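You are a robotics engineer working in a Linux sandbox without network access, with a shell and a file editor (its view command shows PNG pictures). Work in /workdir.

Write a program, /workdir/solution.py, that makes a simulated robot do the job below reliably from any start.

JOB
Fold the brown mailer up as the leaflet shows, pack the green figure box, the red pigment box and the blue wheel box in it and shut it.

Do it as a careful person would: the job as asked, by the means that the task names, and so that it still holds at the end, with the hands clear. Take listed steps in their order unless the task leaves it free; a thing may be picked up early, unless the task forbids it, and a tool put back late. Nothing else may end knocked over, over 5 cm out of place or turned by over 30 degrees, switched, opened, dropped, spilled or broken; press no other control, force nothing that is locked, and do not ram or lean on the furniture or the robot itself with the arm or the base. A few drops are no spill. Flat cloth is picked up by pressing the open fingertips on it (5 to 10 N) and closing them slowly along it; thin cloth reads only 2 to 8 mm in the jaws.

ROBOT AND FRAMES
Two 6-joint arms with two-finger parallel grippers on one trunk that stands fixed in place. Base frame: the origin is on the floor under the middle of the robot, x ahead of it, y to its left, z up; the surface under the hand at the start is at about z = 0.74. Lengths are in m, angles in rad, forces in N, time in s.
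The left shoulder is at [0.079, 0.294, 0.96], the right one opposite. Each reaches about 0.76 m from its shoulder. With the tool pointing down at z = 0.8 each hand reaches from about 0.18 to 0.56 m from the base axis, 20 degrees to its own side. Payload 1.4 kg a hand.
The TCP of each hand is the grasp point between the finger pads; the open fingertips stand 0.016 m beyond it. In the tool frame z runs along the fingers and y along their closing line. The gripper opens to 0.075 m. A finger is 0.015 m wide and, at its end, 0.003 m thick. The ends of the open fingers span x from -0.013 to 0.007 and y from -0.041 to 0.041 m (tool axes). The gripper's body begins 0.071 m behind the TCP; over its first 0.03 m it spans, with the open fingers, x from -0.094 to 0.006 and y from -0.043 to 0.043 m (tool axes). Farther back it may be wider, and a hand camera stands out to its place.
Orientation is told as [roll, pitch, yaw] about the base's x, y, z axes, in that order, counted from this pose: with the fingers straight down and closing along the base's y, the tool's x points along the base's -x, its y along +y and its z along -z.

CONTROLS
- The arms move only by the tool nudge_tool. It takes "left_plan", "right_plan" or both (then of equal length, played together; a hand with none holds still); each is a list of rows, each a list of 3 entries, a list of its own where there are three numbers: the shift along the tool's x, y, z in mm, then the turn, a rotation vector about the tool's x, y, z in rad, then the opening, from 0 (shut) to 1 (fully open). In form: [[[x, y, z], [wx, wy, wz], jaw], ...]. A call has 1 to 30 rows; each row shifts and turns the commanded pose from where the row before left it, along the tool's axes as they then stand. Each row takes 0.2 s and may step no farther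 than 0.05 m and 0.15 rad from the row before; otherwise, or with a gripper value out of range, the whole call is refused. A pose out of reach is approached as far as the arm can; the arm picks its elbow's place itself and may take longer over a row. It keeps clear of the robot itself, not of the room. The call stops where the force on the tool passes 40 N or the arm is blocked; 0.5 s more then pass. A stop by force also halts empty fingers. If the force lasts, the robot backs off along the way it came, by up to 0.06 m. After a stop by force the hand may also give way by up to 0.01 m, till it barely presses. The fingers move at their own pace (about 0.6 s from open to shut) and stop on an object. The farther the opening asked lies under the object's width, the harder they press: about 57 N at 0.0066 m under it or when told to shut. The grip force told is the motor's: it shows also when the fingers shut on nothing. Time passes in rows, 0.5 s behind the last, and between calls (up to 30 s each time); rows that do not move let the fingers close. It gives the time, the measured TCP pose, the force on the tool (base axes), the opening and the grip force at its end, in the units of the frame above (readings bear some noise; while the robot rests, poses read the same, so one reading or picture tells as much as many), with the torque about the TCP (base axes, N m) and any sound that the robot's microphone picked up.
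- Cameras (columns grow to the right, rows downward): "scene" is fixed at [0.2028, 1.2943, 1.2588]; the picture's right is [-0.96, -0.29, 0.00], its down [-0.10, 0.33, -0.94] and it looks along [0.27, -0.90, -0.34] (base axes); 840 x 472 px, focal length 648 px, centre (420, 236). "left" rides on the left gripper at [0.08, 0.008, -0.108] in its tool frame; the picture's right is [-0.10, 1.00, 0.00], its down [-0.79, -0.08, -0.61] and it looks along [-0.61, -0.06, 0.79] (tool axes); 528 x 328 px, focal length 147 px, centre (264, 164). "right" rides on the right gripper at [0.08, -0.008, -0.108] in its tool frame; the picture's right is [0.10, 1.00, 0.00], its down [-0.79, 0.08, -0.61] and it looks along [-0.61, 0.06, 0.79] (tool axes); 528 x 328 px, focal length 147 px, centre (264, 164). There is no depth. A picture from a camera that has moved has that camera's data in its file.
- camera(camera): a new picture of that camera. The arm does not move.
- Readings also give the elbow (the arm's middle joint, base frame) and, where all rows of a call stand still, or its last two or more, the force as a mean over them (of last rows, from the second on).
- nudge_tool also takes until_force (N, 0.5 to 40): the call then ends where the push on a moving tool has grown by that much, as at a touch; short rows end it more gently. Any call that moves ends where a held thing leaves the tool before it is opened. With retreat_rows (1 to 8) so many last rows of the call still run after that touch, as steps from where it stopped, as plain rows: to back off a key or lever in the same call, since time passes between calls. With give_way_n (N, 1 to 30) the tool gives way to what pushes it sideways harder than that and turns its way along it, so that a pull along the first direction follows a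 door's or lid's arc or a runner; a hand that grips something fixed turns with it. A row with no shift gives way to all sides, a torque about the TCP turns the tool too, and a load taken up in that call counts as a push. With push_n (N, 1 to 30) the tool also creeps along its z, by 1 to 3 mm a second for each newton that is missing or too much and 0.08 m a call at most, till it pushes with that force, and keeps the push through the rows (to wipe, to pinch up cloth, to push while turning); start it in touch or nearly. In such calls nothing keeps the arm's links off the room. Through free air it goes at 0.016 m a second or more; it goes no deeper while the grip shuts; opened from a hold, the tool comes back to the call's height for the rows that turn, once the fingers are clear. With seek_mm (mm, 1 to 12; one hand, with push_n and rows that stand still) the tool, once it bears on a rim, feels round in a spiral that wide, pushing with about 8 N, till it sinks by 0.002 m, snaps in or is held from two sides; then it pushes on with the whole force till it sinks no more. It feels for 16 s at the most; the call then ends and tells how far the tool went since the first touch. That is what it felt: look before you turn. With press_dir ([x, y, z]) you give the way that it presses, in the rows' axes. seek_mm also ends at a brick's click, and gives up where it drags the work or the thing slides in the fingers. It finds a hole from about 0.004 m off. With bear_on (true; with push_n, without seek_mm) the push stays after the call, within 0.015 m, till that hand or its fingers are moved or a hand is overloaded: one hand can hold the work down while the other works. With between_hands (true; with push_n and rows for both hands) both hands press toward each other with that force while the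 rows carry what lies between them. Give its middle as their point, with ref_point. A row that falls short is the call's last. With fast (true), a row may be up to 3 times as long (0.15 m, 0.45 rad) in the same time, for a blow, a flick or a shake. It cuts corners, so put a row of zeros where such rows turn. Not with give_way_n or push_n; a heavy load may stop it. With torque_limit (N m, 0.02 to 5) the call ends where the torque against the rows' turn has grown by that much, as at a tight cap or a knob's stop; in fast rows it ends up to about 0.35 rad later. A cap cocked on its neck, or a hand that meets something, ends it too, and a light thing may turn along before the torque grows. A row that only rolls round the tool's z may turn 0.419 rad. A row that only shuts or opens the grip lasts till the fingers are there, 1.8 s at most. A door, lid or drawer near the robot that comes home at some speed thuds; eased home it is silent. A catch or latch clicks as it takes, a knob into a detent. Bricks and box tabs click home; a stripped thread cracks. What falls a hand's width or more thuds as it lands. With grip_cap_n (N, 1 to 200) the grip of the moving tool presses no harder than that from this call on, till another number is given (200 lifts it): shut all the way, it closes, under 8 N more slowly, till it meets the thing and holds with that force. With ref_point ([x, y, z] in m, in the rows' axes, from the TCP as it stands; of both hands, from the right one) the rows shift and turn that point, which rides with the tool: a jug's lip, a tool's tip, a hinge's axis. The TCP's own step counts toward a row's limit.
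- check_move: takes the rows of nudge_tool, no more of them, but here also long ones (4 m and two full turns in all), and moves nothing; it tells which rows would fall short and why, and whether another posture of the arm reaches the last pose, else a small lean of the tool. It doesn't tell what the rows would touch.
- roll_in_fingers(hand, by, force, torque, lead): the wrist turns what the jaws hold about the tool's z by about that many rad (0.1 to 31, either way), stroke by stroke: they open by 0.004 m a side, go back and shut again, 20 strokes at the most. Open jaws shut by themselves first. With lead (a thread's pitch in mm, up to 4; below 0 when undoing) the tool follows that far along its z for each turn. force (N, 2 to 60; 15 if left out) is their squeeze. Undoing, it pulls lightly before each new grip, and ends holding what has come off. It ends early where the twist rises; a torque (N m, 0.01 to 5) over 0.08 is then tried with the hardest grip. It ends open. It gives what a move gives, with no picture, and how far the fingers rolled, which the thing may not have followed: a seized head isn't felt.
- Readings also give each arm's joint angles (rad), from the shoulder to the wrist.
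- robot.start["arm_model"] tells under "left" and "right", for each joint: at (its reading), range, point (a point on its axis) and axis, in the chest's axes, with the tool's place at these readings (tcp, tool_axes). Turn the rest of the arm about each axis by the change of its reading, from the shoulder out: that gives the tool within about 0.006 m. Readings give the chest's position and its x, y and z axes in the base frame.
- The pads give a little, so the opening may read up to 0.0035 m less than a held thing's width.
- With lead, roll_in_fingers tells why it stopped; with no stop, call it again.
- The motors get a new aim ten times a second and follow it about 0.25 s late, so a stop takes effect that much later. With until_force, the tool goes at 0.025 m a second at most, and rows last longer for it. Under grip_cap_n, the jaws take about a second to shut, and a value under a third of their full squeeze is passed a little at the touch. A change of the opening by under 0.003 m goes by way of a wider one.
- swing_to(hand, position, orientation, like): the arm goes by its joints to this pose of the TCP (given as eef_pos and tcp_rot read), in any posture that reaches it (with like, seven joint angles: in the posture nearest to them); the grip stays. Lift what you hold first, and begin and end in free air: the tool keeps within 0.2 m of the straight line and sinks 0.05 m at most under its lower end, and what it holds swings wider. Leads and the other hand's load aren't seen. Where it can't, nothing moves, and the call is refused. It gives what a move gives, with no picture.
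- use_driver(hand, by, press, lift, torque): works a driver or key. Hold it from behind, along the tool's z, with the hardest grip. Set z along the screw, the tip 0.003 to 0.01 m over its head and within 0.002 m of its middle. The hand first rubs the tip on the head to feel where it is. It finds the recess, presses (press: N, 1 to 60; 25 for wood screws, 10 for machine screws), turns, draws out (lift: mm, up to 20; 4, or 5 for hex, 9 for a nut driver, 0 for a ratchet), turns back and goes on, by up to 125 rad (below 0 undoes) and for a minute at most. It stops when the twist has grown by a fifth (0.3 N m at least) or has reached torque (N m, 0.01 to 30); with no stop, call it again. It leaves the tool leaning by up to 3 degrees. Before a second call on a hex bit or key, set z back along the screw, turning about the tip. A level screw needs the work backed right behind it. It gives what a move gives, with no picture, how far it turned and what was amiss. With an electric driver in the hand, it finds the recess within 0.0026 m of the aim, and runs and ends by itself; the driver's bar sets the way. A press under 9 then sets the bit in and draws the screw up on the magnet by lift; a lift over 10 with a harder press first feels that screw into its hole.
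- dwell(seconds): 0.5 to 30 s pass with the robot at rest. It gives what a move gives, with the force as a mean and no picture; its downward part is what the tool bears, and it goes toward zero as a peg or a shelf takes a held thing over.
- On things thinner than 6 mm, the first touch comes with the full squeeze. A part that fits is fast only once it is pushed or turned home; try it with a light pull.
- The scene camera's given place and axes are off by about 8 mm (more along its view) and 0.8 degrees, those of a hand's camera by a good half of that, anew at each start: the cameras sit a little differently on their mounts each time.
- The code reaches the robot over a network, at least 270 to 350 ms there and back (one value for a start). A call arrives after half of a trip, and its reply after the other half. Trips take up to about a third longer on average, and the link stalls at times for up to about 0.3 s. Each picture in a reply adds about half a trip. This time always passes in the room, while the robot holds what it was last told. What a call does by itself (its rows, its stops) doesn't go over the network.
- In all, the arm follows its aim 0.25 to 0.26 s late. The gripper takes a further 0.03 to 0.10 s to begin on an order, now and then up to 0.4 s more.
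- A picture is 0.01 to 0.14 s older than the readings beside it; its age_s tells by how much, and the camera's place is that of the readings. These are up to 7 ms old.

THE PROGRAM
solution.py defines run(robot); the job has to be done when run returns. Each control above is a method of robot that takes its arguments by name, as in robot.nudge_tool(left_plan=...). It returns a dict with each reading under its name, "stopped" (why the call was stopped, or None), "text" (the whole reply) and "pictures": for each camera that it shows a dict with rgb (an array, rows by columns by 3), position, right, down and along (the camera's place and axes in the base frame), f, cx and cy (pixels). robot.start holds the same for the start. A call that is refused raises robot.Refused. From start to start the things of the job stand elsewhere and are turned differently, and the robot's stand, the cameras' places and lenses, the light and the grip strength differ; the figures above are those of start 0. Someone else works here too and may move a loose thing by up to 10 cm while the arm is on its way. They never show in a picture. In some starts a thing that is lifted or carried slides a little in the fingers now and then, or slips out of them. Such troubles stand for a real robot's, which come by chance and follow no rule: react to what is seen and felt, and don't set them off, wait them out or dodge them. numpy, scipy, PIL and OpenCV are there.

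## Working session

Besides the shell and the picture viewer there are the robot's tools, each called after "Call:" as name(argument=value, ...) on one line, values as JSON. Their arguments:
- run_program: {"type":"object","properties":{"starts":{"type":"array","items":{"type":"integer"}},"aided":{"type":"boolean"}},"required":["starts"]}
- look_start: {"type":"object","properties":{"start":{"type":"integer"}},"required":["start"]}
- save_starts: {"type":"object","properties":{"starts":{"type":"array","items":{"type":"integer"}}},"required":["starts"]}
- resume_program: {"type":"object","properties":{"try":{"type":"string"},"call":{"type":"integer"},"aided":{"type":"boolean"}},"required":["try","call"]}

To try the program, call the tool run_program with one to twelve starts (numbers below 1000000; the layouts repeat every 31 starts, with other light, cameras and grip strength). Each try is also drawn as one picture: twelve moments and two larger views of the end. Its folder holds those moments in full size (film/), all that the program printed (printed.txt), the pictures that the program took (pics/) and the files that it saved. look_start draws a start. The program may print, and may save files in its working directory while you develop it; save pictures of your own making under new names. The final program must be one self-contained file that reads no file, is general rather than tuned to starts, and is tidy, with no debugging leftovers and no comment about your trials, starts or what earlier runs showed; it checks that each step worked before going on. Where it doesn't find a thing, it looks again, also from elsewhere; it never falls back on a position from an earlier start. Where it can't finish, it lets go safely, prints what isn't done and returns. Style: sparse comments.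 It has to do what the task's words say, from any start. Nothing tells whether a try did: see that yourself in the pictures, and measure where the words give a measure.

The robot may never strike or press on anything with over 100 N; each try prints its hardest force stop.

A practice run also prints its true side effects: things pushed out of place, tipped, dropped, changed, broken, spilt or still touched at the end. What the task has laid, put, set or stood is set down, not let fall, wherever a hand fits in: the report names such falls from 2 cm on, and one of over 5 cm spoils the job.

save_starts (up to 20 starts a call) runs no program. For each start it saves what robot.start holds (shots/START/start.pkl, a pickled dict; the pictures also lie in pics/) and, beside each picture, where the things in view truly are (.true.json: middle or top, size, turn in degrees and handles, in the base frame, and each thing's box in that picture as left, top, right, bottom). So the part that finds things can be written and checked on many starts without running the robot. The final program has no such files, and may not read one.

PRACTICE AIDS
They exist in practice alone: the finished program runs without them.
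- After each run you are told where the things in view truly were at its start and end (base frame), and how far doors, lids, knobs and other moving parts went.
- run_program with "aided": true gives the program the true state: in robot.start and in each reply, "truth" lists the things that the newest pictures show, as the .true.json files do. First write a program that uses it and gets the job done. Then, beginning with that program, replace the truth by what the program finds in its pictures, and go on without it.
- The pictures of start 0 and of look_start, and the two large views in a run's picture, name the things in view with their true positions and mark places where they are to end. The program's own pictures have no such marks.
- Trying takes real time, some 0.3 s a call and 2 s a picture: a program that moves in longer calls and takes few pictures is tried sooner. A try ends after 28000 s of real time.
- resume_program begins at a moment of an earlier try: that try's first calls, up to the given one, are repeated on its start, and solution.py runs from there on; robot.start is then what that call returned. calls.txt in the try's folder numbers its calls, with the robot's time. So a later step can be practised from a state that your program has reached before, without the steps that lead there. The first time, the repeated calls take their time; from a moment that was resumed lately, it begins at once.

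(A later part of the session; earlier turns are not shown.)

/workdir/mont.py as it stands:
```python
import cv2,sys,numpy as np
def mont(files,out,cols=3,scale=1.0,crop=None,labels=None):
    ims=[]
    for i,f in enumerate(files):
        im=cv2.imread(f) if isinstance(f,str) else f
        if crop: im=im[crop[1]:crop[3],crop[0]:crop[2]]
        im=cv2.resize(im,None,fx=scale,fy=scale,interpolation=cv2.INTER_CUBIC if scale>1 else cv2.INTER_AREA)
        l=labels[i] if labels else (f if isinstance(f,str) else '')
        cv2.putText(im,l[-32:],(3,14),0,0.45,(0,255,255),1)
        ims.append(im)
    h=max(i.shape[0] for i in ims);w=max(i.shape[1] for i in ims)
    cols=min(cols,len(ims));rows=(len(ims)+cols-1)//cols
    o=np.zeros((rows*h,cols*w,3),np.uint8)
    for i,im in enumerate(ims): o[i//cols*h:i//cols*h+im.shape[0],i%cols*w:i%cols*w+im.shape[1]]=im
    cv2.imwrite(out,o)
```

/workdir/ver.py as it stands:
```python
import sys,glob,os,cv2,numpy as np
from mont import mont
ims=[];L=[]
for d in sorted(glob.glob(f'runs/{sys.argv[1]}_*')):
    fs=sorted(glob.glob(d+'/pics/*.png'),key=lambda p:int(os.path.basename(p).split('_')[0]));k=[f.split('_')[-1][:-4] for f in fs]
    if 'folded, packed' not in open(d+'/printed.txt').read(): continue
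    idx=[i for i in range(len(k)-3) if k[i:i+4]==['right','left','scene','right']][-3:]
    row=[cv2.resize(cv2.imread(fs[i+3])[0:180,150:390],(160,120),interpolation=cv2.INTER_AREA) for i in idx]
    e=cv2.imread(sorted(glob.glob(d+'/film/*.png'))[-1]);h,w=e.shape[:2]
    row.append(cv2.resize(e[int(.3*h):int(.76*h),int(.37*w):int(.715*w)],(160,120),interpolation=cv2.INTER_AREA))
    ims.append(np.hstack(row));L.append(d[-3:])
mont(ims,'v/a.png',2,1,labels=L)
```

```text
truly, at the start (base frame, m): brown mailer middle [0.433, 0.143, 0.741], turned -76.0 degrees; green figure box middle [0.447, -0.318, 0.748], turned 92.0 degrees; brown mailer inside top [0.437, 0.144, 0.743], turned -76.0 degrees; red pigment box middle [0.383, -0.138, 0.748], turned -80.0 degrees; blue wheel box middle [0.516, -0.161, 0.748], turned -153.0 degrees; brown mailer front wall middle [0.338, 0.119, 0.741], turned to 0.0 degrees (shut 90.0, open 0.0); brown mailer left front ear middle [0.308, 0.243, 0.741], turned to -0.0 degrees (shut 90.0, open 0.0); brown mailer right front ear middle [0.37, -0.004, 0.741], turned to -0.0 degrees (shut 90.0, open 0.0); brown mailer left outer wall middle [0.398, 0.279, 0.741], turned to 0.0 degrees (shut 90.0, open 0.0); brown mailer right inner wall middle [0.487, -0.069, 0.741], turned to 0.0 degrees (shut 90.0, open 0.0); brown mailer right outer wall middle [0.467, 0.007, 0.741], turned to 0.0 degrees (shut 90.0, open 0.0); brown mailer left wall top middle [0.388, 0.317, 0.741], turned to 0.0 degrees (shut 90.0, open 0.0); brown mailer right wall top middle [0.477, -0.031, 0.741], turned to 0.0 degrees (shut 90.0, open 0.0); brown mailer back wall middle [0.528, 0.167, 0.741], turned to -0.0 degrees (shut 90.0, open 0.0); brown mailer left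 inner wall middle [0.379, 0.355, 0.741], turned to 0.0 degrees (shut 90.0, open 0.0); brown mailer left back ear middle [0.495, 0.29, 0.741], turned to 0.0 degrees (shut 90.0, open 0.0)
truly, at the end (base frame, m): brown mailer right wall top middle [0.423, -0.097, 0.815], turned to 89.0 degrees (shut 90.0, open 0.0); brown mailer right outer wall middle [0.423, -0.1, 0.778], turned to 89.6 degrees (shut 90.0, open 0.0); brown mailer right inner wall middle [0.423, -0.093, 0.779], turned to 90.4 degrees (shut 90.0, open 0.0); brown mailer left wall top middle [0.417, 0.104, 0.815], turned to 87.7 degrees (shut 90.0, open 0.0); brown mailer lid middle [0.42, 0.004, 0.812], turned to 91.1 degrees (shut 90.0, open 0.0); brown mailer left outer wall middle [0.417, 0.107, 0.778], turned to 89.6 degrees (shut 90.0, open 0.0); brown mailer left lid wing middle [0.418, 0.096, 0.785], turned to 89.2 degrees (shut 90.0, open 0.0); brown mailer left inner wall middle [0.417, 0.1, 0.779], turned to 91.8 degrees (shut 90.0, open 0.0); brown mailer front wall middle [0.358, 0.002, 0.778], turned to 89.3 degrees (shut 90.0, open 0.0); brown mailer tuck flap middle [0.361, 0.002, 0.777], turned to 88.6 degrees (shut 90.0, open 0.0)
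truly, parts that move: brown mailer front wall turns from 90 (shut) to 0 (open) degrees: 0 at the start, 0 to 92.4 on the way, 89.3 at the end; brown mailer left front ear turns from 90 (shut) to 0 (open) degrees: -0 at the start, -0 to 164.3 on the way, 89.5 at the end; brown mailer right front ear turns from 90 (shut) to 0 (open) degrees: -0 at the start, -0 to 169.8 on the way, 89.6 at the end; brown mailer left outer wall turns from 90 (shut) to 0 (open) degrees: 0 at the start, -0.2 to 90.3 on the way, 89.6 at the end; brown mailer right inner wall turns from 90 (shut) to 0 (open) degrees: 0 at the start, 0 to 109.9 on the way, 90.4 at the end; brown mailer right outer wall turns from 90 (shut) to 0 (open) degrees: 0 at the start, -0.1 to 90.1 on the way, 89.6 at the end; brown mailer left wall top turns from 90 (shut) to 0 (open) degrees: 0 at the start, -0.3 to 90.6 on the way, 87.7 at the end; brown mailer right wall top turns from 90 (shut) to 0 (open) degrees: 0 at the start, 0 to 98.2 on the way, 89 at the end
The mailer is folded, packed and shut.

start 194: the program ran to its end; ended at 1356 s after 563 calls; force stops 0; side effects: none; picture: runs/146_start194/film.png
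truly, at the start (base frame, m): brown mailer middle [0.443, 0.033, 0.741], turned -21.0 degrees; green figure box middle [0.316, -0.343, 0.748], turned -127.0 degrees; brown mailer inside top [0.445, 0.037, 0.743], turned -21.0 degrees; red pigment box middle [0.397, -0.185, 0.748], turned 73.0 degrees; blue wheel box middle [0.661, -0.191, 0.748], turned 164.0 degrees; brown mailer left wall top middle [0.275, 0.097, 0.741], turned to 0.0 degrees (shut 90.0, open 0.0); brown mailer left outer wall middle [0.312, 0.083, 0.741], turned to 0.0 degrees (shut 90.0, open 0.0); brown mailer left inner wall middle [0.238, 0.111, 0.741], turned to 0.0 degrees (shut 90.0, open 0.0); brown mailer left front ear middle [0.289, -0.012, 0.741], turned to -0.0 degrees (shut 90.0, open 0.0); brown mailer left back ear middle [0.358, 0.169, 0.741], turned to 0.0 degrees (shut 90.0, open 0.0); brown mailer front wall middle [0.408, -0.058, 0.741], turned to 0.0 degrees (shut 90.0, open 0.0); brown mailer back wall middle [0.478, 0.125, 0.741], turned to -0.0 degrees (shut 90.0, open 0.0); brown mailer left lid wing middle [0.401, 0.257, 0.741], turned to 0.0 degrees (shut 90.0, open 0.0); brown mailer lid middle [0.512, 0.215, 0.741], turned to -0.0 degrees (shut 90.0, open 0.0); brown mailer right front ear middle [0.528, -0.103, 0.741], turned to -0.0 degrees (shut 90.0, open 0.0); brown mailer right outer wall middle [0.574, -0.017, 0.741], turned to 0.0 degrees (shut 90.0, open 0.0)
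truly, at the end (base frame, m): brown mailer right wall top middle [0.44, -0.1, 0.815], turned to 89.0 degrees (shut 90.0, open 0.0); brown mailer right outer wall middle [0.44, -0.103, 0.778], turned to 89.6 degrees (shut 90.0, open 0.0); brown mailer right inner wall middle [0.44, -0.096, 0.779], turned to 90.4 degrees (shut 90.0, open 0.0); brown mailer left wall top middle [0.44, 0.1, 0.815], turned to 87.5 degrees (shut 90.0, open 0.0); brown mailer lid middle [0.441, 0.0, 0.812], turned to 91.1 degrees (shut 90.0, open 0.0); brown mailer left outer wall middle [0.44, 0.104, 0.778], turned to 89.6 degrees (shut 90.0, open 0.0); brown mailer left lid wing middle [0.441, 0.093, 0.785], turned to 89.2 degrees (shut 90.0, open 0.0); brown mailer left inner wall middle [0.44, 0.097, 0.779], turned to 92.0 degrees (shut 90.0, open 0.0); brown mailer front wall middle [0.378, 0.0, 0.778], turned to 89.3 degrees (shut 90.0, open 0.0); brown mailer back wall middle [0.501, 0.0, 0.778], turned to 91.0 degrees (shut 90.0, open 0.0)
truly, parts that move: brown mailer left wall top turns from 90 (shut) to 0 (open) degrees: 0 at the start, -0.2 to 90.8 on the way, 87.5 at the end; brown mailer left outer wall turns from 90 (shut) to 0 (open) degrees: 0 at the start, -0.2 to 90.3 on the way, 89.6 at the end; brown mailer left inner wall turns from 90 (shut) to 0 (open) degrees: 0 at the start, 0 to 112.8 on the way, 92 at the end; brown mailer left front ear turns from 90 (shut) to 0 (open) degrees: -0 at the start, -0 to 168.3 on the way, 89.6 at the end; brown mailer left back ear turns from 90 (shut) to 0 (open) degrees: 0 at the start, -10.1 to 121.3 on the way, 89.5 at the end; brown mailer front wall turns from 90 (shut) to 0 (open) degrees: 0 at the start, -0.3 to 93.4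 on the way, 89.3 at the end; brown mailer back wall turns from 90 (shut) to 0 (open) degrees: -0 at the start, -0.1 to 147 on the way, 91 at the end; brown mailer left lid wing turns from 90 (shut) to 0 (open) degrees: 0 at the start, 0 to 89.2 on the way, 89.2 at the end
The mailer is folded, packed and shut.

start 195: the program ran to its end; ended at 1258 s after 524 calls; force stops 0; side effects: none; picture: runs/146_start195/film.png
truly, at the start (base frame, m): brown mailer middle [0.398, 0.217, 0.741], turned -99.0 degrees; green figure box middle [0.381, -0.13, 0.748], turned 137.0 degrees; brown mailer inside top [0.402, 0.216, 0.743], turned -99.0 degrees; red pigment box middle [0.581, -0.095, 0.748], turned 164.0 degrees; blue wheel box middle [0.513, -0.239, 0.748], turned 57.0 degrees; brown mailer right front ear middle [0.282, 0.106, 0.741], turned to -0.0 degrees (shut 90.0, open 0.0); brown mailer right outer wall middle [0.376, 0.079, 0.741], turned to 0.0 degrees (shut 90.0, open 0.0); brown mailer front wall middle [0.301, 0.232, 0.741], turned to 0.0 degrees (shut 90.0, open 0.0); brown mailer right inner wall middle [0.363, 0.0, 0.741], turned to 0.0 degrees (shut 90.0, open 0.0); brown mailer right wall top middle [0.369, 0.039, 0.741], turned to 0.0 degrees (shut 90.0, open 0.0); brown mailer right back ear middle [0.473, 0.076, 0.741], turned to 0.0 degrees (shut 90.0, open 0.0); brown mailer back wall middle [0.495, 0.201, 0.741], turned to -0.0 degrees (shut 90.0, open 0.0); brown mailer left front ear middle [0.322, 0.358, 0.741], turned to -0.0 degrees (shut 90.0, open 0.0); brown mailer left outer wall middle [0.42, 0.355, 0.741], turned to 0.0 degrees (shut 90.0, open 0.0); brown mailer right lid wing middle [0.571, 0.068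, 0.741], turned to 0.0 degrees (shut 90.0, open 0.0); brown mailer left back ear middle [0.513, 0.328, 0.741], turned to 0.0 degrees (shut 90.0, open 0.0)
truly, at the end (base frame, m): brown mailer right wall top middle [0.429, -0.086, 0.815], turned to 89.5 degrees (shut 90.0, open 0.0); brown mailer right outer wall middle [0.429, -0.089, 0.778], turned to 89.6 degrees (shut 90.0, open 0.0); brown mailer right inner wall middle [0.429, -0.082, 0.779], turned to 89.9 degrees (shut 90.0, open 0.0); brown mailer left wall top middle [0.423, 0.115, 0.815], turned to 88.0 degrees (shut 90.0, open 0.0); brown mailer left outer wall middle [0.423, 0.118, 0.778], turned to 89.6 degrees (shut 90.0, open 0.0); brown mailer left lid wing middle [0.425, 0.107, 0.785], turned to 89.2 degrees (shut 90.0, open 0.0); brown mailer left inner wall middle [0.424, 0.111, 0.779], turned to 91.4 degrees (shut 90.0, open 0.0); brown mailer lid middle [0.427, 0.014, 0.812], turned to 91.3 degrees (shut 90.0, open 0.0); brown mailer front wall middle [0.364, 0.013, 0.778], turned to 89.6 degrees (shut 90.0, open 0.0)
truly, parts that move: brown mailer right front ear turns from 90 (shut) to 0 (open) degrees: -0 at the start, -0 to 169.3 on the way, 89.6 at the end; brown mailer right outer wall turns from 90 (shut) to 0 (open) degrees: 0 at the start, 0 to 90.3 on the way, 89.6 at the end; brown mailer front wall turns from 90 (shut) to 0 (open) degrees: 0 at the start, 0 to 93.3 on the way, 89.6 at the end; brown mailer right inner wall turns from 90 (shut) to 0 (open) degrees: 0 at the start, 0 to 104.3 on the way, 89.9 at the end; brown mailer right wall top turns from 90 (shut) to 0 (open) degrees: 0 at the start, 0 to 99 on the way, 89.5 at the end; brown mailer right back ear turns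 from 90 (shut) to 0 (open) degrees: 0 at the start, -26.5 to 90 on the way, 89.6 at the end; brown mailer back wall turns from 90 (shut) to 0 (open) degrees: -0 at the start, -0.1 to 147.6 on the way, 90.8 at the end; brown mailer left front ear turns from 90 (shut) to 0 (open) degrees: -0 at the start, -0 to 168.7 on the way, 89.6 at the end
The mailer is folded, packed and shut.

start 196: the program ran to its end; ended at 1326 s after 575 calls; force stops 1, the hardest at 40 N; side effects: none; picture: runs/146_start196/film.png
truly, at the start (base frame, m): brown mailer middle [0.473, 0.234, 0.741], turned -80.0 degrees; green figure box middle [0.379, -0.176, 0.748], turned -177.0 degrees; brown mailer inside top [0.477, 0.235, 0.743], turned -80.0 degrees; red pigment box middle [0.505, -0.17, 0.748], turned -105.0 degrees; blue wheel box middle [0.611, -0.107, 0.748], turned 31.0 degrees; brown mailer front wall middle [0.377, 0.217, 0.741], turned to 0.0 degrees (shut 90.0, open 0.0); brown mailer right front ear middle [0.4, 0.092, 0.741], turned to -0.0 degrees (shut 90.0, open 0.0); brown mailer left front ear middle [0.356, 0.343, 0.741], turned to -0.0 degrees (shut 90.0, open 0.0); brown mailer right outer wall middle [0.497, 0.096, 0.741], turned to 0.0 degrees (shut 90.0, open 0.0); brown mailer right wall top middle [0.504, 0.057, 0.741], turned to 0.0 degrees (shut 90.0, open 0.0); brown mailer left outer wall middle [0.449, 0.372, 0.741], turned to 0.0 degrees (shut 90.0, open 0.0); brown mailer right inner wall middle [0.511, 0.018, 0.741], turned to 0.0 degrees (shut 90.0, open 0.0); brown mailer back wall middle [0.57, 0.251, 0.741], turned to -0.0 degrees (shut 90.0, open 0.0); brown mailer left wall top middle [0.442, 0.411, 0.741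], turned to 0.0 degrees (shut 90.0, open 0.0); brown mailer right back ear middle [0.59, 0.125, 0.741], turned to 0.0 degrees (shut 90.0, open 0.0); brown mailer left back ear middle [0.546, 0.377, 0.741], turned to 0.0 degrees (shut 90.0, open 0.0)
truly, at the end (base frame, m): brown mailer right wall top middle [0.42, -0.105, 0.815], turned to 89.0 degrees (shut 90.0, open 0.0); brown mailer right outer wall middle [0.42, -0.108, 0.778], turned to 89.6 degrees (shut 90.0, open 0.0); brown mailer right inner wall middle [0.42, -0.101, 0.779], turned to 90.5 degrees (shut 90.0, open 0.0); brown mailer left wall top middle [0.426, 0.095, 0.815], turned to 87.4 degrees (shut 90.0, open 0.0); brown mailer left outer wall middle [0.426, 0.099, 0.778], turned to 89.6 degrees (shut 90.0, open 0.0); brown mailer lid middle [0.423, -0.005, 0.812], turned to 91.2 degrees (shut 90.0, open 0.0); brown mailer left lid wing middle [0.427, 0.087, 0.785], turned to 89.2 degrees (shut 90.0, open 0.0); brown mailer left inner wall middle [0.426, 0.092, 0.779], turned to 92.1 degrees (shut 90.0, open 0.0); brown mailer front wall middle [0.361, -0.003, 0.778], turned to 89.4 degrees (shut 90.0, open 0.0)
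truly, parts that move: brown mailer front wall turns from 90 (shut) to 0 (open) degrees: 0 at the start, -0.4 to 94.2 on the way, 89.4 at the end; brown mailer right front ear turns from 90 (shut) to 0 (open) degrees: -0 at the start, -0 to 168.6 on the way, 89.6 at the end; brown mailer left front ear turns from 90 (shut) to 0 (open) degrees: -0 at the start, -0 to 164.9 on the way, 89.6 at the end; brown mailer right outer wall turns from 90 (shut) to 0 (open) degrees: 0 at the start, -0.1 to 90.3 on the way, 89.6 at the end; brown mailer right wall top turns from 90 (shut) to 0 (open) degrees: 0 at the start, -0.3 to 97.7 on the way, 89 at the end; brown mailer left outer wall turns from 90 (shut) to 0 (open) degrees: 0 at the start, -0.2 to 90.3 on the way, 89.6 at the end; brown mailer right inner wall turns from 90 (shut) to 0 (open) degrees: 0 at the start, 0 to 112 on the way, 90.5 at the end; brown mailer back wall turns from 90 (shut) to 0 (open) degrees: -0 at the start, -0.1 to 147.8 on the way, 91 at the end
Could not slide the mailer into reach: stopped in row 4 (right hand): the force on the tool passed its limit at 40 N (the readings are from after the stop); the commanded pose is now the measured one
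The mailer is folded, packed and shut.

start 197: the program ran to its end; ended at 1274 s after 529 calls; force stops 0; side effects: none; picture: runs/146_start197/film.png
truly, at the start (base frame, m): brown mailer middle [0.333, 0.123, 0.742], turned -113.0 degrees; green figure box middle [0.302, -0.257, 0.748], turned 114.0 degrees; brown mailer inside top [0.337, 0.121, 0.743], turned -113.0 degrees; red pigment box middle [0.489, -0.37, 0.748], turned -165.0 degrees; blue wheel box middle [0.457, -0.149, 0.748], turned 115.0 degrees; brown mailer right outer wall middle [0.278, -0.005, 0.742], turned to 0.0 degrees (shut 90.0, open 0.0); brown mailer right front ear middle [0.194, 0.044, 0.742], turned to -0.0 degrees (shut 90.0, open 0.0); brown mailer right wall top middle [0.262, -0.042, 0.742], turned to -0.0 degrees (shut 90.0, open 0.0); brown mailer front wall middle [0.244, 0.162, 0.742], turned to -0.0 degrees (shut 90.0, open 0.0); brown mailer right back ear middle [0.371, -0.033, 0.742], turned to -0.0 degrees (shut 90.0, open 0.0); brown mailer right inner wall middle [0.246, -0.078, 0.742], turned to -0.0 degrees (shut 90.0, open 0.0); brown mailer back wall middle [0.423, 0.084, 0.742], turned to -0.0 degrees (shut 90.0, open 0.0); brown mailer right lid wing middle [0.464, -0.064, 0.742], turned to -0.0 degrees (shut 90.0, open 0.0); brown mailer left front ear middle [0.296, 0.279, 0.742], turned to -0.0 degrees (shut 90.0, open 0.0); brown mailer left outer wall middle [0.389, 0.251, 0.742], turned to -0.0 degrees (shut 90.0, open 0.0); brown mailer lid middle [0.512, 0.045, 0.742], turned to -0.0 degrees (shut 90.0, open 0.0)
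truly, at the end (base frame, m): brown mailer right wall top middle [0.426, -0.105, 0.815], turned to 88.9 degrees (shut 90.0, open 0.0); brown mailer right outer wall middle [0.426, -0.108, 0.778], turned to 89.6 degrees (shut 90.0, open 0.0); brown mailer right inner wall middle [0.426, -0.101, 0.779], turned to 90.5 degrees (shut 90.0, open 0.0); brown mailer left wall top middle [0.428, 0.096, 0.815], turned to 82.8 degrees (shut 90.0, open 0.0); brown mailer left outer wall middle [0.428, 0.099, 0.778], turned to 89.7 degrees (shut 90.0, open 0.0); brown mailer lid middle [0.427, -0.005, 0.812], turned to 91.1 degrees (shut 90.0, open 0.0); brown mailer left lid wing middle [0.429, 0.088, 0.785], turned to 89.2 degrees (shut 90.0, open 0.0); brown mailer left inner wall middle [0.428, 0.092, 0.779], turned to 96.6 degrees (shut 90.0, open 0.0); brown mailer front wall middle [0.365, -0.004, 0.778], turned to 89.3 degrees (shut 90.0, open 0.0)
truly, parts that move: brown mailer right outer wall turns from 90 (shut) to 0 (open) degrees: 0 at the start, -0.2 to 90 on the way, 89.6 at the end; brown mailer right front ear turns from 90 (shut) to 0 (open) degrees: -0 at the start, -0 to 168.7 on the way, 89.6 at the end; brown mailer right wall top turns from 90 (shut) to 0 (open) degrees: -0 at the start, -0 to 97.7 on the way, 88.9 at the end; brown mailer front wall turns from 90 (shut) to 0 (open) degrees: -0 at the start, -1.6 to 93.8 on the way, 89.3 at the end; brown mailer right back ear turns from 90 (shut) to 0 (open) degrees: -0 at the start, -27.7 to 95.5 on the way, 89.6 at the end; brown mailer right inner wall turns from 90 (shut) to 0 (open) degrees: -0 at the start, -0 to 109.6 on the way, 90.5 at the end; brown mailer back wall turns from 90 (shut)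 to 0 (open) degrees: -0 at the start, -0 to 147.9 on the way, 91 at the end; brown mailer right lid wing turns from 90 (shut) to 0 (open) degrees: -0 at the start, -9.7 to 98.3 on the way, 89.2 at the end
The mailer is folded, packed and shut.

start 198: the program ran to its end; ended at 1392 s after 592 calls; force stops 0; side effects: none; picture: runs/146_start198/film.png
truly, at the start (base frame, m): brown mailer middle [0.484, 0.221, 0.741], turned 61.0 degrees; green figure box middle [0.332, -0.22, 0.748], turned 78.0 degrees; brown mailer inside top [0.481, 0.223, 0.743], turned 61.0 degrees; red pigment box middle [0.32, -0.04, 0.748], turned 157.0 degrees; blue wheel box middle [0.544, -0.147, 0.748], turned 93.0 degrees; brown mailer left back ear middle [0.338, 0.156, 0.741], turned to 0.0 degrees (shut 90.0, open 0.0); brown mailer left lid wing middle [0.256, 0.211, 0.741], turned to 0.0 degrees (shut 90.0, open 0.0); brown mailer back wall middle [0.398, 0.269, 0.741], turned to -0.0 degrees (shut 90.0, open 0.0); brown mailer left outer wall middle [0.417, 0.099, 0.741], turned to 0.0 degrees (shut 90.0, open 0.0); brown mailer lid middle [0.314, 0.315, 0.741], turned to -0.0 degrees (shut 90.0, open 0.0); brown mailer left wall top middle [0.397, 0.064, 0.741], turned to 0.0 degrees (shut 90.0, open 0.0); brown mailer left inner wall middle [0.378, 0.029, 0.741], turned to 0.0 degrees (shut 90.0, open 0.0); brown mailer tuck flap middle [0.233, 0.36, 0.741], turned to -0.0 degrees (shut 90.0, open 0.0); brown mailer left front ear middle [0.507, 0.063, 0.741], turned to -0.0 degrees (shut 90.0, open 0.0); brown mailer right back ear middle [0.462, 0.38, 0.741], turned to 0.0 degrees (shut 90.0, open 0.0); brown mailer front wall middle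 [0.57, 0.174, 0.741], turned to 0.0 degrees (shut 90.0, open 0.0)
truly, at the end (base frame, m): brown mailer right wall top middle [0.42, -0.086, 0.815], turned to 87.3 degrees (shut 90.0, open 0.0); brown mailer right outer wall middle [0.42, -0.089, 0.778], turned to 89.6 degrees (shut 90.0, open 0.0); brown mailer right inner wall middle [0.42, -0.082, 0.779], turned to 92.2 degrees (shut 90.0, open 0.0); brown mailer left wall top middle [0.415, 0.114, 0.815], turned to 86.5 degrees (shut 90.0, open 0.0); brown mailer left outer wall middle [0.414, 0.118, 0.778], turned to 89.6 degrees (shut 90.0, open 0.0); brown mailer lid middle [0.418, 0.014, 0.812], turned to 91.4 degrees (shut 90.0, open 0.0); brown mailer left lid wing middle [0.416, 0.107, 0.785], turned to 89.2 degrees (shut 90.0, open 0.0); brown mailer left inner wall middle [0.415, 0.11, 0.779], turned to 93.0 degrees (shut 90.0, open 0.0); brown mailer front wall middle [0.356, 0.012, 0.778], turned to 89.5 degrees (shut 90.0, open 0.0)
truly, parts that move: brown mailer left back ear turns from 90 (shut) to 0 (open) degrees: 0 at the start, -10.8 to 121.1 on the way, 89.5 at the end; brown mailer left lid wing turns from 90 (shut) to 0 (open) degrees: 0 at the start, 0 to 89.2 on the way, 89.2 at the end; brown mailer back wall turns from 90 (shut) to 0 (open) degrees: -0 at the start, -0.1 to 147.7 on the way, 90.8 at the end; brown mailer left outer wall turns from 90 (shut) to 0 (open) degrees: 0 at the start, -0.2 to 90.1 on the way, 89.6 at the end; brown mailer lid turns from 90 (shut) to 0 (open) degrees: -0 at the start, -58 to 95.3 on the way, 91.4 at the end; brown mailer left wall top turns from 90 (shut) to 0 (open) degrees: 0 at the start, 0 to 89.8 on the way, 86.5 at the end; brown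 mailer left inner wall turns from 90 (shut) to 0 (open) degrees: 0 at the start, -0.1 to 110.1 on the way, 93 at the end; brown mailer tuck flap turns from 90 (shut) to 0 (open) degrees: -0 at the start, -1.6 to 104.6 on the way, 88.3 at the end
The mailer is folded, packed and shut.

start 199: the program ran to its end; ended at 1179 s after 494 calls; force stops 0; side effects: none; picture: runs/146_start199/film.png
truly, at the start (base frame, m): brown mailer middle [0.357, 0.067, 0.741], turned -85.0 degrees; green figure box middle [0.551, -0.179, 0.748], turned 102.0 degrees; brown mailer inside top [0.361, 0.068, 0.743], turned -85.0 degrees; red pigment box middle [0.419, -0.333, 0.748], turned -78.0 degrees; blue wheel box middle [0.527, -0.309, 0.748], turned 80.0 degrees; brown mailer front wall middle [0.259, 0.059, 0.741], turned to 0.0 degrees (shut 90.0, open 0.0); brown mailer right front ear middle [0.27, -0.068, 0.741], turned to -0.0 degrees (shut 90.0, open 0.0); brown mailer left front ear middle [0.25, 0.187, 0.741], turned to -0.0 degrees (shut 90.0, open 0.0); brown mailer right outer wall middle [0.368, -0.072, 0.741], turned to 0.0 degrees (shut 90.0, open 0.0); brown mailer left outer wall middle [0.345, 0.207, 0.741], turned to 0.0 degrees (shut 90.0, open 0.0); brown mailer back wall middle [0.454, 0.075, 0.741], turned to -0.0 degrees (shut 90.0, open 0.0); brown mailer right inner wall middle [0.374, -0.151, 0.741], turned to 0.0 degrees (shut 90.0, open 0.0); brown mailer right wall top middle [0.371, -0.112, 0.741], turned to 0.0 degrees (shut 90.0, open 0.0); brown mailer left wall top middle [0.342, 0.247, 0.741], turned to 0.0 degrees (shut 90.0, open 0.0); brown mailer right back ear middle [0.463, -0.052, 0.741], turned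 to 0.0 degrees (shut 90.0, open 0.0); brown mailer left back ear middle [0.443, 0.202, 0.741], turned to 0.0 degrees (shut 90.0, open 0.0)
truly, at the end (base frame, m): brown mailer right wall top middle [0.421, -0.099, 0.815], turned to 88.8 degrees (shut 90.0, open 0.0); brown mailer right outer wall middle [0.421, -0.102, 0.778], turned to 89.6 degrees (shut 90.0, open 0.0); brown mailer right lid wing middle [0.422, -0.091, 0.785], turned to 89.2 degrees (shut 90.0, open 0.0); brown mailer right inner wall middle [0.421, -0.095, 0.779], turned to 90.6 degrees (shut 90.0, open 0.0); brown mailer left wall top middle [0.419, 0.101, 0.815], turned to 87.9 degrees (shut 90.0, open 0.0); brown mailer lid middle [0.421, 0.001, 0.812], turned to 91.4 degrees (shut 90.0, open 0.0); brown mailer left outer wall middle [0.419, 0.105, 0.778], turned to 89.6 degrees (shut 90.0, open 0.0); brown mailer left lid wing middle [0.421, 0.094, 0.785], turned to 89.2 degrees (shut 90.0, open 0.0); brown mailer left inner wall middle [0.419, 0.098, 0.779], turned to 91.5 degrees (shut 90.0, open 0.0); brown mailer front wall middle [0.358, 0.001, 0.778], turned to 89.6 degrees (shut 90.0, open 0.0)
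truly, parts that move: brown mailer front wall turns from 90 (shut) to 0 (open) degrees: 0 at the start, 0 to 92.8 on the way, 89.6 at the end; brown mailer right front ear turns from 90 (shut) to 0 (open) degrees: -0 at the start, -0 to 166.3 on the way, 89.6 at the end; brown mailer left front ear turns from 90 (shut) to 0 (open) degrees: -0 at the start, -0 to 165.6 on the way, 89.6 at the end; brown mailer right outer wall turns from 90 (shut) to 0 (open) degrees: 0 at the start, -0.1 to 90 on the way, 89.6 at the end; brown mailer left outer wall turns from 90 (shut) to 0 (open) degrees: 0 at the start, -0.1 to 90.3 on the way, 89.6 at the end; brown mailer back wall turns from 90 (shut) to 0 (open) degrees: -0 at the start, -0.1 to 147.2 on the way, 90.7 at the end; brown mailer right inner wall turns from 90 (shut) to 0 (open) degrees: 0 at the start, 0 to 110.4 on the way, 90.6 at the end; brown mailer right wall top turns from 90 (shut) to 0 (open) degrees: 0 at the start, 0 to 98.1 on the way, 88.8 at the end
The mailer is folded, packed and shut.

start 200: the program ran to its end; ended at 1314 s after 537 calls; force stops 0; side effects: none; picture: runs/146_start200/film.png
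truly, at the start (base frame, m): brown mailer middle [0.452, 0.169, 0.741], turned -83.0 degrees; green figure box middle [0.5, -0.208, 0.748], turned -161.0 degrees; brown mailer inside top [0.456, 0.17, 0.743], turned -83.0 degrees; red pigment box middle [0.516, -0.123, 0.748], turned 5.0 degrees; blue wheel box middle [0.729, -0.246, 0.748], turned 45.0 degrees; brown mailer front wall middle [0.355, 0.157, 0.741], turned to 0.0 degrees (shut 90.0, open 0.0); brown mailer right front ear middle [0.372, 0.03, 0.741], turned to -0.0 degrees (shut 90.0, open 0.0); brown mailer right inner wall middle [0.48, -0.048, 0.741], turned to 0.0 degrees (shut 90.0, open 0.0); brown mailer right outer wall middle [0.47, 0.03, 0.741], turned to 0.0 degrees (shut 90.0, open 0.0); brown mailer right wall top middle [0.475, -0.009, 0.741], turned to 0.0 degrees (shut 90.0, open 0.0); brown mailer left front ear middle [0.34, 0.284, 0.741], turned to -0.0 degrees (shut 90.0, open 0.0); brown mailer left outer wall middle [0.435, 0.308, 0.741], turned to 0.0 degrees (shut 90.0, open 0.0); brown mailer back wall middle [0.55, 0.181, 0.741], turned to -0.0 degrees (shut 90.0, open 0.0); brown mailer right back ear middle [0.564, 0.055, 0.741], turned to 0.0 degrees (shut 90.0, open 0.0); brown mailer left wall top middle [0.43, 0.348, 0.741], turned to 0.0 degrees (shut 90.0, open 0.0); brown mailer left back ear middle [0.532, 0.308, 0.741], turned to 0.0 degrees (shut 90.0, open 0.0)
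truly, at the end (base frame, m): brown mailer right wall top middle [0.425, -0.096, 0.815], turned to 89.4 degrees (shut 90.0, open 0.0); brown mailer right outer wall middle [0.425, -0.099, 0.778], turned to 89.6 degrees (shut 90.0, open 0.0); brown mailer right inner wall middle [0.425, -0.092, 0.779], turned to 90.1 degrees (shut 90.0, open 0.0); brown mailer left wall top middle [0.421, 0.105, 0.815], turned to 88.1 degrees (shut 90.0, open 0.0); brown mailer lid middle [0.424, 0.005, 0.812], turned to 91.5 degrees (shut 90.0, open 0.0); brown mailer left outer wall middle [0.421, 0.108, 0.778], turned to 89.6 degrees (shut 90.0, open 0.0); brown mailer left lid wing middle [0.423, 0.097, 0.785], turned to 89.2 degrees (shut 90.0, open 0.0); brown mailer left inner wall middle [0.421, 0.101, 0.779], turned to 91.3 degrees (shut 90.0, open 0.0); brown mailer front wall middle [0.361, 0.003, 0.778], turned to 89.7 degrees (shut 90.0, open 0.0)
truly, parts that move: brown mailer front wall turns from 90 (shut) to 0 (open) degrees: 0 at the start, -0.1 to 93.4 on the way, 89.7 at the end; brown mailer right front ear turns from 90 (shut) to 0 (open) degrees: -0 at the start, -0 to 166.5 on the way, 89.6 at the end; brown mailer right inner wall turns from 90 (shut) to 0 (open) degrees: 0 at the start, 0 to 102.7 on the way, 90.1 at the end; brown mailer right outer wall turns from 90 (shut) to 0 (open) degrees: 0 at the start, 0 to 89.8 on the way, 89.6 at the end; brown mailer right wall top turns from 90 (shut) to 0 (open) degrees: 0 at the start, 0 to 98.1 on the way, 89.4 at the end; brown mailer left front ear turns from 90 (shut) to 0 (open) degrees: -0 at the start, -0 to 167.9 on the way, 89.6 at the end; brown mailer left outer wall turns from 90 (shut) to 0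 (open) degrees: 0 at the start, -0.3 to 90.3 on the way, 89.6 at the end; brown mailer back wall turns from 90 (shut) to 0 (open) degrees: -0 at the start, -0 to 148.1 on the way, 90.7 at the end
The mailer is folded, packed and shut.

start 202: the program ran to its end; ended at 1255 s after 535 calls; force stops 0; side effects: none; picture: runs/146_start202/film.png
truly, at the start (base frame, m): brown mailer middle [0.337, 0.207, 0.741], turned -77.0 degrees; green figure box middle [0.249, -0.066, 0.748], turned -89.0 degrees; brown mailer inside top [0.341, 0.208, 0.743], turned -77.0 degrees; red pigment box middle [0.495, -0.26, 0.748], turned 114.0 degrees; blue wheel box middle [0.586, -0.01, 0.748], turned 103.0 degrees; brown mailer back wall middle [0.433, 0.229, 0.741], turned to -0.0 degrees (shut 90.0, open 0.0); brown mailer right outer wall middle [0.369, 0.07, 0.741], turned to 0.0 degrees (shut 90.0, open 0.0); brown mailer front wall middle [0.242, 0.185, 0.741], turned to 0.0 degrees (shut 90.0, open 0.0); brown mailer right back ear middle [0.46, 0.104, 0.741], turned to 0.0 degrees (shut 90.0, open 0.0); brown mailer right front ear middle [0.272, 0.061, 0.741], turned to -0.0 degrees (shut 90.0, open 0.0); brown mailer right wall top middle [0.378, 0.032, 0.741], turned to 0.0 degrees (shut 90.0, open 0.0); brown mailer right inner wall middle [0.387, -0.007, 0.741], turned to 0.0 degrees (shut 90.0, open 0.0); brown mailer left outer wall middle [0.306, 0.343, 0.741], turned to 0.0 degrees (shut 90.0, open 0.0); brown mailer lid middle [0.527, 0.251, 0.741], turned to -0.0 degrees (shut 90.0, open 0.0); brown mailer left back ear middle [0.403, 0.353, 0.741], turned to 0.0 degrees (shut 90.0, open 0.0); brown mailer right lid wing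 middle [0.554, 0.134, 0.741], turned to 0.0 degrees (shut 90.0, open 0.0)
truly, at the end (base frame, m): brown mailer right wall top middle [0.413, -0.098, 0.815], turned to 89.0 degrees (shut 90.0, open 0.0); brown mailer right outer wall middle [0.413, -0.101, 0.778], turned to 89.6 degrees (shut 90.0, open 0.0); brown mailer right inner wall middle [0.413, -0.094, 0.779], turned to 90.4 degrees (shut 90.0, open 0.0); brown mailer left wall top middle [0.416, 0.102, 0.815], turned to 87.8 degrees (shut 90.0, open 0.0); brown mailer left outer wall middle [0.416, 0.106, 0.778], turned to 89.6 degrees (shut 90.0, open 0.0); brown mailer lid middle [0.416, 0.002, 0.812], turned to 92.1 degrees (shut 90.0, open 0.0); brown mailer left lid wing middle [0.418, 0.095, 0.785], turned to 89.2 degrees (shut 90.0, open 0.0); brown mailer left inner wall middle [0.416, 0.099, 0.779], turned to 91.7 degrees (shut 90.0, open 0.0); brown mailer front wall middle [0.353, 0.003, 0.778], turned to 90.3 degrees (shut 90.0, open 0.0)
truly, parts that move: brown mailer back wall turns from 90 (shut) to 0 (open) degrees: -0 at the start, -0 to 148 on the way, 90.1 at the end; brown mailer right outer wall turns from 90 (shut) to 0 (open) degrees: 0 at the start, -0.2 to 90.1 on the way, 89.6 at the end; brown mailer front wall turns from 90 (shut) to 0 (open) degrees: 0 at the start, 0 to 93.8 on the way, 90.3 at the end; brown mailer right back ear turns from 90 (shut) to 0 (open) degrees: 0 at the start, -27.9 to 89.8 on the way, 89.6 at the end; brown mailer right front ear turns from 90 (shut) to 0 (open) degrees: -0 at the start, -0 to 169.1 on the way, 89.5 at the end; brown mailer right wall top turns from 90 (shut) to 0 (open) degrees: 0 at the start, 0 to 98.4 on the way, 89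 at the end; brown mailer right inner wall turns from 90 (shut) to 0 (open) degrees: 0 at the start, 0 to 109.7 on the way, 90.4 at the end; brown mailer left outer wall turns from 90 (shut) to 0 (open) degrees: 0 at the start, -0.2 to 90.3 on the way, 89.6 at the end
The mailer is folded, packed and shut.
```

```bash
cd /workdir && cp solution.py bak/solution_146.py && cp -r src bak/src_146; python ver.py 146
```

```text
(no output)
```

View /workdir/v/a.png

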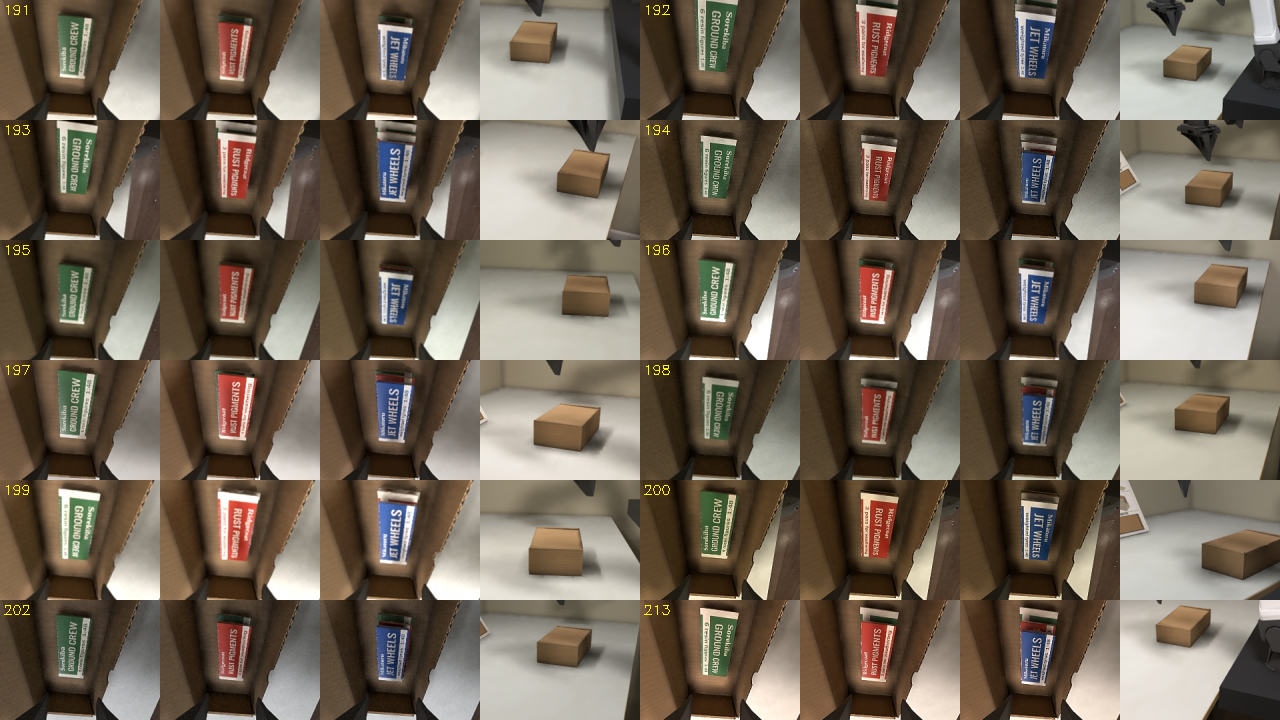

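```bash
cd /workdir; ./x 'chain(c,0,3)'
```

```text
(no output)
```

Call:
run_program(starts=[196,213,193], aided=true)

```text
start 196: the program ran to its end; ended at 375 s after 193 calls; force stops 0; side effects: none; picture: runs/147_start196/film.png
truly, at the start (base frame, m): brown mailer middle [0.473, 0.234, 0.741], turned -80.0 degrees; green figure box middle [0.379, -0.176, 0.748], turned -177.0 degrees; brown mailer inside top [0.477, 0.235, 0.743], turned -80.0 degrees; red pigment box middle [0.505, -0.17, 0.748], turned -105.0 degrees; blue wheel box middle [0.611, -0.107, 0.748], turned 31.0 degrees; brown mailer front wall middle [0.377, 0.217, 0.741], turned to 0.0 degrees (shut 90.0, open 0.0); brown mailer right front ear middle [0.4, 0.092, 0.741], turned to -0.0 degrees (shut 90.0, open 0.0); brown mailer left front ear middle [0.356, 0.343, 0.741], turned to -0.0 degrees (shut 90.0, open 0.0); brown mailer right outer wall middle [0.497, 0.096, 0.741], turned to 0.0 degrees (shut 90.0, open 0.0); brown mailer right wall top middle [0.504, 0.057, 0.741], turned to 0.0 degrees (shut 90.0, open 0.0); brown mailer left outer wall middle [0.449, 0.372, 0.741], turned to 0.0 degrees (shut 90.0, open 0.0); brown mailer right inner wall middle [0.511, 0.018, 0.741], turned to 0.0 degrees (shut 90.0, open 0.0); brown mailer back wall middle [0.57, 0.251, 0.741], turned to -0.0 degrees (shut 90.0, open 0.0); brown mailer left wall top middle [0.442, 0.411, 0.741], turned to 0.0 degrees (shut 90.0, open 0.0); brown mailer right back ear middle [0.59, 0.125, 0.741], turned to 0.0 degrees (shut 90.0, open 0.0); brown mailer left back ear middle [0.546, 0.377, 0.741], turned to 0.0 degrees (shut 90.0, open 0.0)
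truly, at the end (base frame, m): brown mailer middle [0.382, 0.062, 0.742], turned -128.0 degrees; green figure box middle [0.357, -0.331, 0.748], turned 179.0 degrees; brown mailer inside top [0.385, 0.059, 0.743], turned -128.0 degrees; red pigment box middle [0.462, -0.333, 0.748], turned 178.0 degrees; blue wheel box middle [0.556, -0.333, 0.748], turned -1.0 degrees; brown mailer left front ear middle [0.384, 0.222, 0.742], turned to 0.1 degrees (shut 90.0, open 0.0); brown mailer right back ear middle [0.38, -0.099, 0.742], turned to 0.1 degrees (shut 90.0, open 0.0); brown mailer right lid wing middle [0.462, -0.152, 0.741], turned to -0.0 degrees (shut 90.0, open 0.0); brown mailer left wall top middle [0.493, 0.203, 0.742], turned to 0.2 degrees (shut 90.0, open 0.0); brown mailer left outer wall middle [0.468, 0.172, 0.742], turned to 0.0 degrees (shut 90.0, open 0.0); brown mailer left inner wall middle [0.517, 0.234, 0.742], turned to 0.0 degrees (shut 90.0, open 0.0); brown mailer right inner wall middle [0.248, -0.111, 0.742], turned to -0.0 degrees (shut 90.0, open 0.0); brown mailer right wall top middle [0.272, -0.08, 0.742], turned to 0.0 degrees (shut 90.0, open 0.0); brown mailer front wall middle [0.305, 0.122, 0.741], turned to 0.0 degrees (shut 90.0, open 0.0); brown mailer right outer wall middle [0.296, -0.049, 0.742], turned to -0.0 degrees (shut 90.0, open 0.0); brown mailer lid middle [0.536, -0.058, 0.742], turned to 0.0 degrees (shut 90.0, open 0.0)
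truly, parts that move: brown mailer front wall turns from 90 (shut) to 0 (open) degrees: 0 at the start, 0 to 0.2 on the way, 0 at the end; brown mailer right front ear turns from 90 (shut) to 0 (open) degrees: -0 at the start, -0 to -0 on the way, 0 at the end; brown mailer left front ear turns from 90 (shut) to 0 (open) degrees: -0 at the start, -0 to 0.1 on the way, 0.1 at the end; brown mailer right outer wall turns from 90 (shut) to 0 (open) degrees: 0 at the start, 0 to 0.1 on the way, -0 at the end; brown mailer right wall top turns from 90 (shut) to 0 (open) degrees: 0 at the start, -0.1 to 0 on the way, 0 at the end; brown mailer left outer wall turns from 90 (shut) to 0 (open) degrees: 0 at the start, 0 to 0 on the way, 0 at the end; brown mailer right inner wall turns from 90 (shut) to 0 (open) degrees: 0 at the start, 0 to 0.1 on the way, -0 at the end; brown mailer back wall turns from 90 (shut) to 0 (open) degrees: -0 at the start, -0.1 to -0 on the way, -0.1 at the end

start 213: the program ran to its end; ended at 578 s after 286 calls; force stops 0; side effects: none; picture: runs/147_start213/film.png
truly, at the start (base frame, m): brown mailer middle [0.486, 0.202, 0.741], turned 28.0 degrees; green figure box middle [0.233, -0.131, 0.748], turned -81.0 degrees; brown mailer inside top [0.484, 0.205, 0.743], turned 28.0 degrees; red pigment box middle [0.399, -0.124, 0.748], turned -113.0 degrees; blue wheel box middle [0.503, -0.235, 0.748], turned 105.0 degrees; brown mailer left wall top middle [0.327, 0.116, 0.741], turned to 0.0 degrees (shut 90.0, open 0.0); brown mailer left inner wall middle [0.293, 0.097, 0.741], turned to 0.0 degrees (shut 90.0, open 0.0); brown mailer left outer wall middle [0.363, 0.135, 0.741], turned to 0.0 degrees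 (shut 90.0, open 0.0); brown mailer left back ear middle [0.327, 0.226, 0.741], turned to 0.0 degrees (shut 90.0, open 0.0); brown mailer left front ear middle [0.419, 0.056, 0.741], turned to -0.0 degrees (shut 90.0, open 0.0); brown mailer left lid wing middle [0.288, 0.316, 0.741], turned to 0.0 degrees (shut 90.0, open 0.0); brown mailer back wall middle [0.439, 0.288, 0.741], turned to -0.0 degrees (shut 90.0, open 0.0); brown mailer front wall middle [0.532, 0.116, 0.741], turned to 0.0 degrees (shut 90.0, open 0.0); brown mailer lid middle [0.393, 0.373, 0.741], turned to -0.0 degrees (shut 90.0, open 0.0); brown mailer right back ear middle [0.552, 0.347, 0.741], turned to 0.0 degrees (shut 90.0, open 0.0); brown mailer right outer wall middle [0.609, 0.268, 0.741], turned to 0.0 degrees (shut 90.0, open 0.0)
truly, at the end (base frame, m): brown mailer middle [0.383, 0.068, 0.742], turned -125.0 degrees; green figure box middle [0.523, -0.321, 0.748], turned -1.0 degrees; brown mailer inside top [0.386, 0.066, 0.743], turned -125.0 degrees; red pigment box middle [0.418, -0.323, 0.748], turned -180.0 degrees; blue wheel box middle [0.311, -0.324, 0.748], turned -180.0 degrees; brown mailer left front ear middle [0.376, 0.228, 0.742], turned to 0.2 degrees (shut 90.0, open 0.0); brown mailer right back ear middle [0.39, -0.092, 0.742], turned to 0.3 degrees (shut 90.0, open 0.0); brown mailer right lid wing middle [0.475, -0.141, 0.741], turned to -0.0 degrees (shut 90.0, open 0.0); brown mailer left wall top middle [0.485, 0.216, 0.742], turned to 0.6 degrees (shut 90.0, open 0.0); brown mailer left inner wall middle [0.508, 0.248, 0.742], turned to 0.1 degrees (shut 90.0, open 0.0); brown mailer left outer wall middle [0.463, 0.183, 0.742], turned to 0.0 degrees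 (shut 90.0, open 0.0); brown mailer right inner wall middle [0.258, -0.112, 0.742], turned to 0.0 degrees (shut 90.0, open 0.0); brown mailer right wall top middle [0.28, -0.079, 0.742], turned to 0.2 degrees (shut 90.0, open 0.0); brown mailer front wall middle [0.303, 0.124, 0.742], turned to 0.1 degrees (shut 90.0, open 0.0); brown mailer right outer wall middle [0.303, -0.047, 0.742], turned to 0.1 degrees (shut 90.0, open 0.0); brown mailer left back ear middle [0.535, 0.118, 0.742], turned to 0.4 degrees (shut 90.0, open 0.0)
truly, parts that move: brown mailer left wall top turns from 90 (shut) to 0 (open) degrees: 0 at the start, -0.3 to 0.9 on the way, 0.6 at the end; brown mailer left inner wall turns from 90 (shut) to 0 (open) degrees: 0 at the start, 0 to 0.3 on the way, 0.1 at the end; brown mailer left outer wall turns from 90 (shut) to 0 (open) degrees: 0 at the start, -0.1 to 0.1 on the way, 0 at the end; brown mailer left back ear turns from 90 (shut) to 0 (open) degrees: 0 at the start, 0 to 0.4 on the way, 0.4 at the end; brown mailer left front ear turns from 90 (shut) to 0 (open) degrees: -0 at the start, -0 to 0.3 on the way, 0.2 at the end; brown mailer left lid wing turns from 90 (shut) to 0 (open) degrees: 0 at the start, 0 to 0.6 on the way, 0.6 at the end; brown mailer back wall turns from 90 (shut) to 0 (open) degrees: -0 at the start, -0.1 to -0 on the way, -0 at the end; brown mailer front wall turns from 90 (shut) to 0 (open) degrees: 0 at the start, -0.1 to 0.2 on the way, 0.1 at the end

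start 193: the program ran to its end; ended at 344 s after 170 calls; force stops 0; side effects: none; picture: runs/147_start193/film.png
truly, at the start (base frame, m): brown mailer middle [0.433, 0.143, 0.741], turned -76.0 degrees; green figure box middle [0.447, -0.318, 0.748], turned 92.0 degrees; brown mailer inside top [0.437, 0.144, 0.743], turned -76.0 degrees; red pigment box middle [0.383, -0.138, 0.748], turned -80.0 degrees; blue wheel box middle [0.516, -0.161, 0.748], turned -153.0 degrees; brown mailer front wall middle [0.338, 0.119, 0.741], turned to 0.0 degrees (shut 90.0, open 0.0); brown mailer left front ear middle [0.308, 0.243, 0.741], turned to -0.0 degrees (shut 90.0, open 0.0); brown mailer right front ear middle [0.37, -0.004, 0.741], turned to -0.0 degrees (shut 90.0, open 0.0); brown mailer left outer wall middle [0.398, 0.279, 0.741], turned to 0.0 degrees (shut 90.0, open 0.0); brown mailer right inner wall middle [0.487, -0.069, 0.741], turned to 0.0 degrees (shut 90.0, open 0.0); brown mailer right outer wall middle [0.467, 0.007, 0.741], turned to 0.0 degrees (shut 90.0, open 0.0); brown mailer left wall top middle [0.388, 0.317, 0.741], turned to 0.0 degrees (shut 90.0, open 0.0); brown mailer right wall top middle [0.477, -0.031, 0.741], turned to 0.0 degrees (shut 90.0, open 0.0); brown mailer back wall middle [0.528, 0.167, 0.741], turned to -0.0 degrees (shut 90.0, open 0.0); brown mailer left inner wall middle [0.379, 0.355, 0.741], turned to 0.0 degrees (shut 90.0, open 0.0); brown mailer left back ear middle [0.495, 0.29, 0.741], turned to 0.0 degrees (shut 90.0, open 0.0)
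truly, at the end (base frame, m): brown mailer middle [0.377, 0.066, 0.742], turned -129.0 degrees; green figure box middle [0.447, -0.318, 0.748], turned 92.0 degrees; brown mailer inside top [0.38, 0.063, 0.743], turned -129.0 degrees; red pigment box middle [0.543, -0.323, 0.748], turned -180.0 degrees; blue wheel box middle [0.349, -0.323, 0.748], turned -180.0 degrees; brown mailer left front ear middle [0.382, 0.226, 0.742], turned to 0.1 degrees (shut 90.0, open 0.0); brown mailer right lid wing middle [0.452, -0.15, 0.742], turned to 0.0 degrees (shut 90.0, open 0.0); brown mailer right back ear middle [0.371, -0.094, 0.742], turned to 0.2 degrees (shut 90.0, open 0.0); brown mailer right inner wall middle [0.238, -0.104, 0.742], turned to -0.0 degrees (shut 90.0, open 0.0); brown mailer left wall top middle [0.49, 0.205, 0.742], turned to 0.4 degrees (shut 90.0, open 0.0); brown mailer left outer wall middle [0.465, 0.174, 0.742], turned to 0.0 degrees (shut 90.0, open 0.0); brown mailer left inner wall middle [0.515, 0.236, 0.742], turned to 0.1 degrees (shut 90.0, open 0.0); brown mailer right wall top middle [0.263, -0.074, 0.742], turned to 0.2 degrees (shut 90.0, open 0.0); brown mailer front wall middle [0.301, 0.127, 0.742], turned to 0.1 degrees (shut 90.0, open 0.0); brown mailer right outer wall middle [0.288, -0.043, 0.742], turned to 0.0 degrees (shut 90.0, open 0.0); brown mailer lid middle [0.528, -0.057, 0.741], turned to 0.0 degrees (shut 90.0, open 0.0)
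truly, parts that move: brown mailer front wall turns from 90 (shut) to 0 (open) degrees: 0 at the start, 0 to 0.1 on the way, 0.1 at the end; brown mailer left front ear turns from 90 (shut) to 0 (open) degrees: -0 at the start, -0 to 0.1 on the way, 0.1 at the end; brown mailer right front ear turns from 90 (shut) to 0 (open) degrees: -0 at the start, -0 to 0.1 on the way, 0.1 at the end; brown mailer left outer wall turns from 90 (shut) to 0 (open) degrees: 0 at the start, 0 to 0 on the way, 0 at the end; brown mailer right inner wall turns from 90 (shut) to 0 (open) degrees: 0 at the start, 0 to 0 on the way, -0 at the end; brown mailer right outer wall turns from 90 (shut) to 0 (open) degrees: 0 at the start, 0 to 0 on the way, 0 at the end; brown mailer left wall top turns from 90 (shut) to 0 (open) degrees: 0 at the start, -0.3 to 0.5 on the way, 0.4 at the end; brown mailer right wall top turns from 90 (shut) to 0 (open) degrees: 0 at the start, 0 to 0.2 on the way, 0.2 at the end
```

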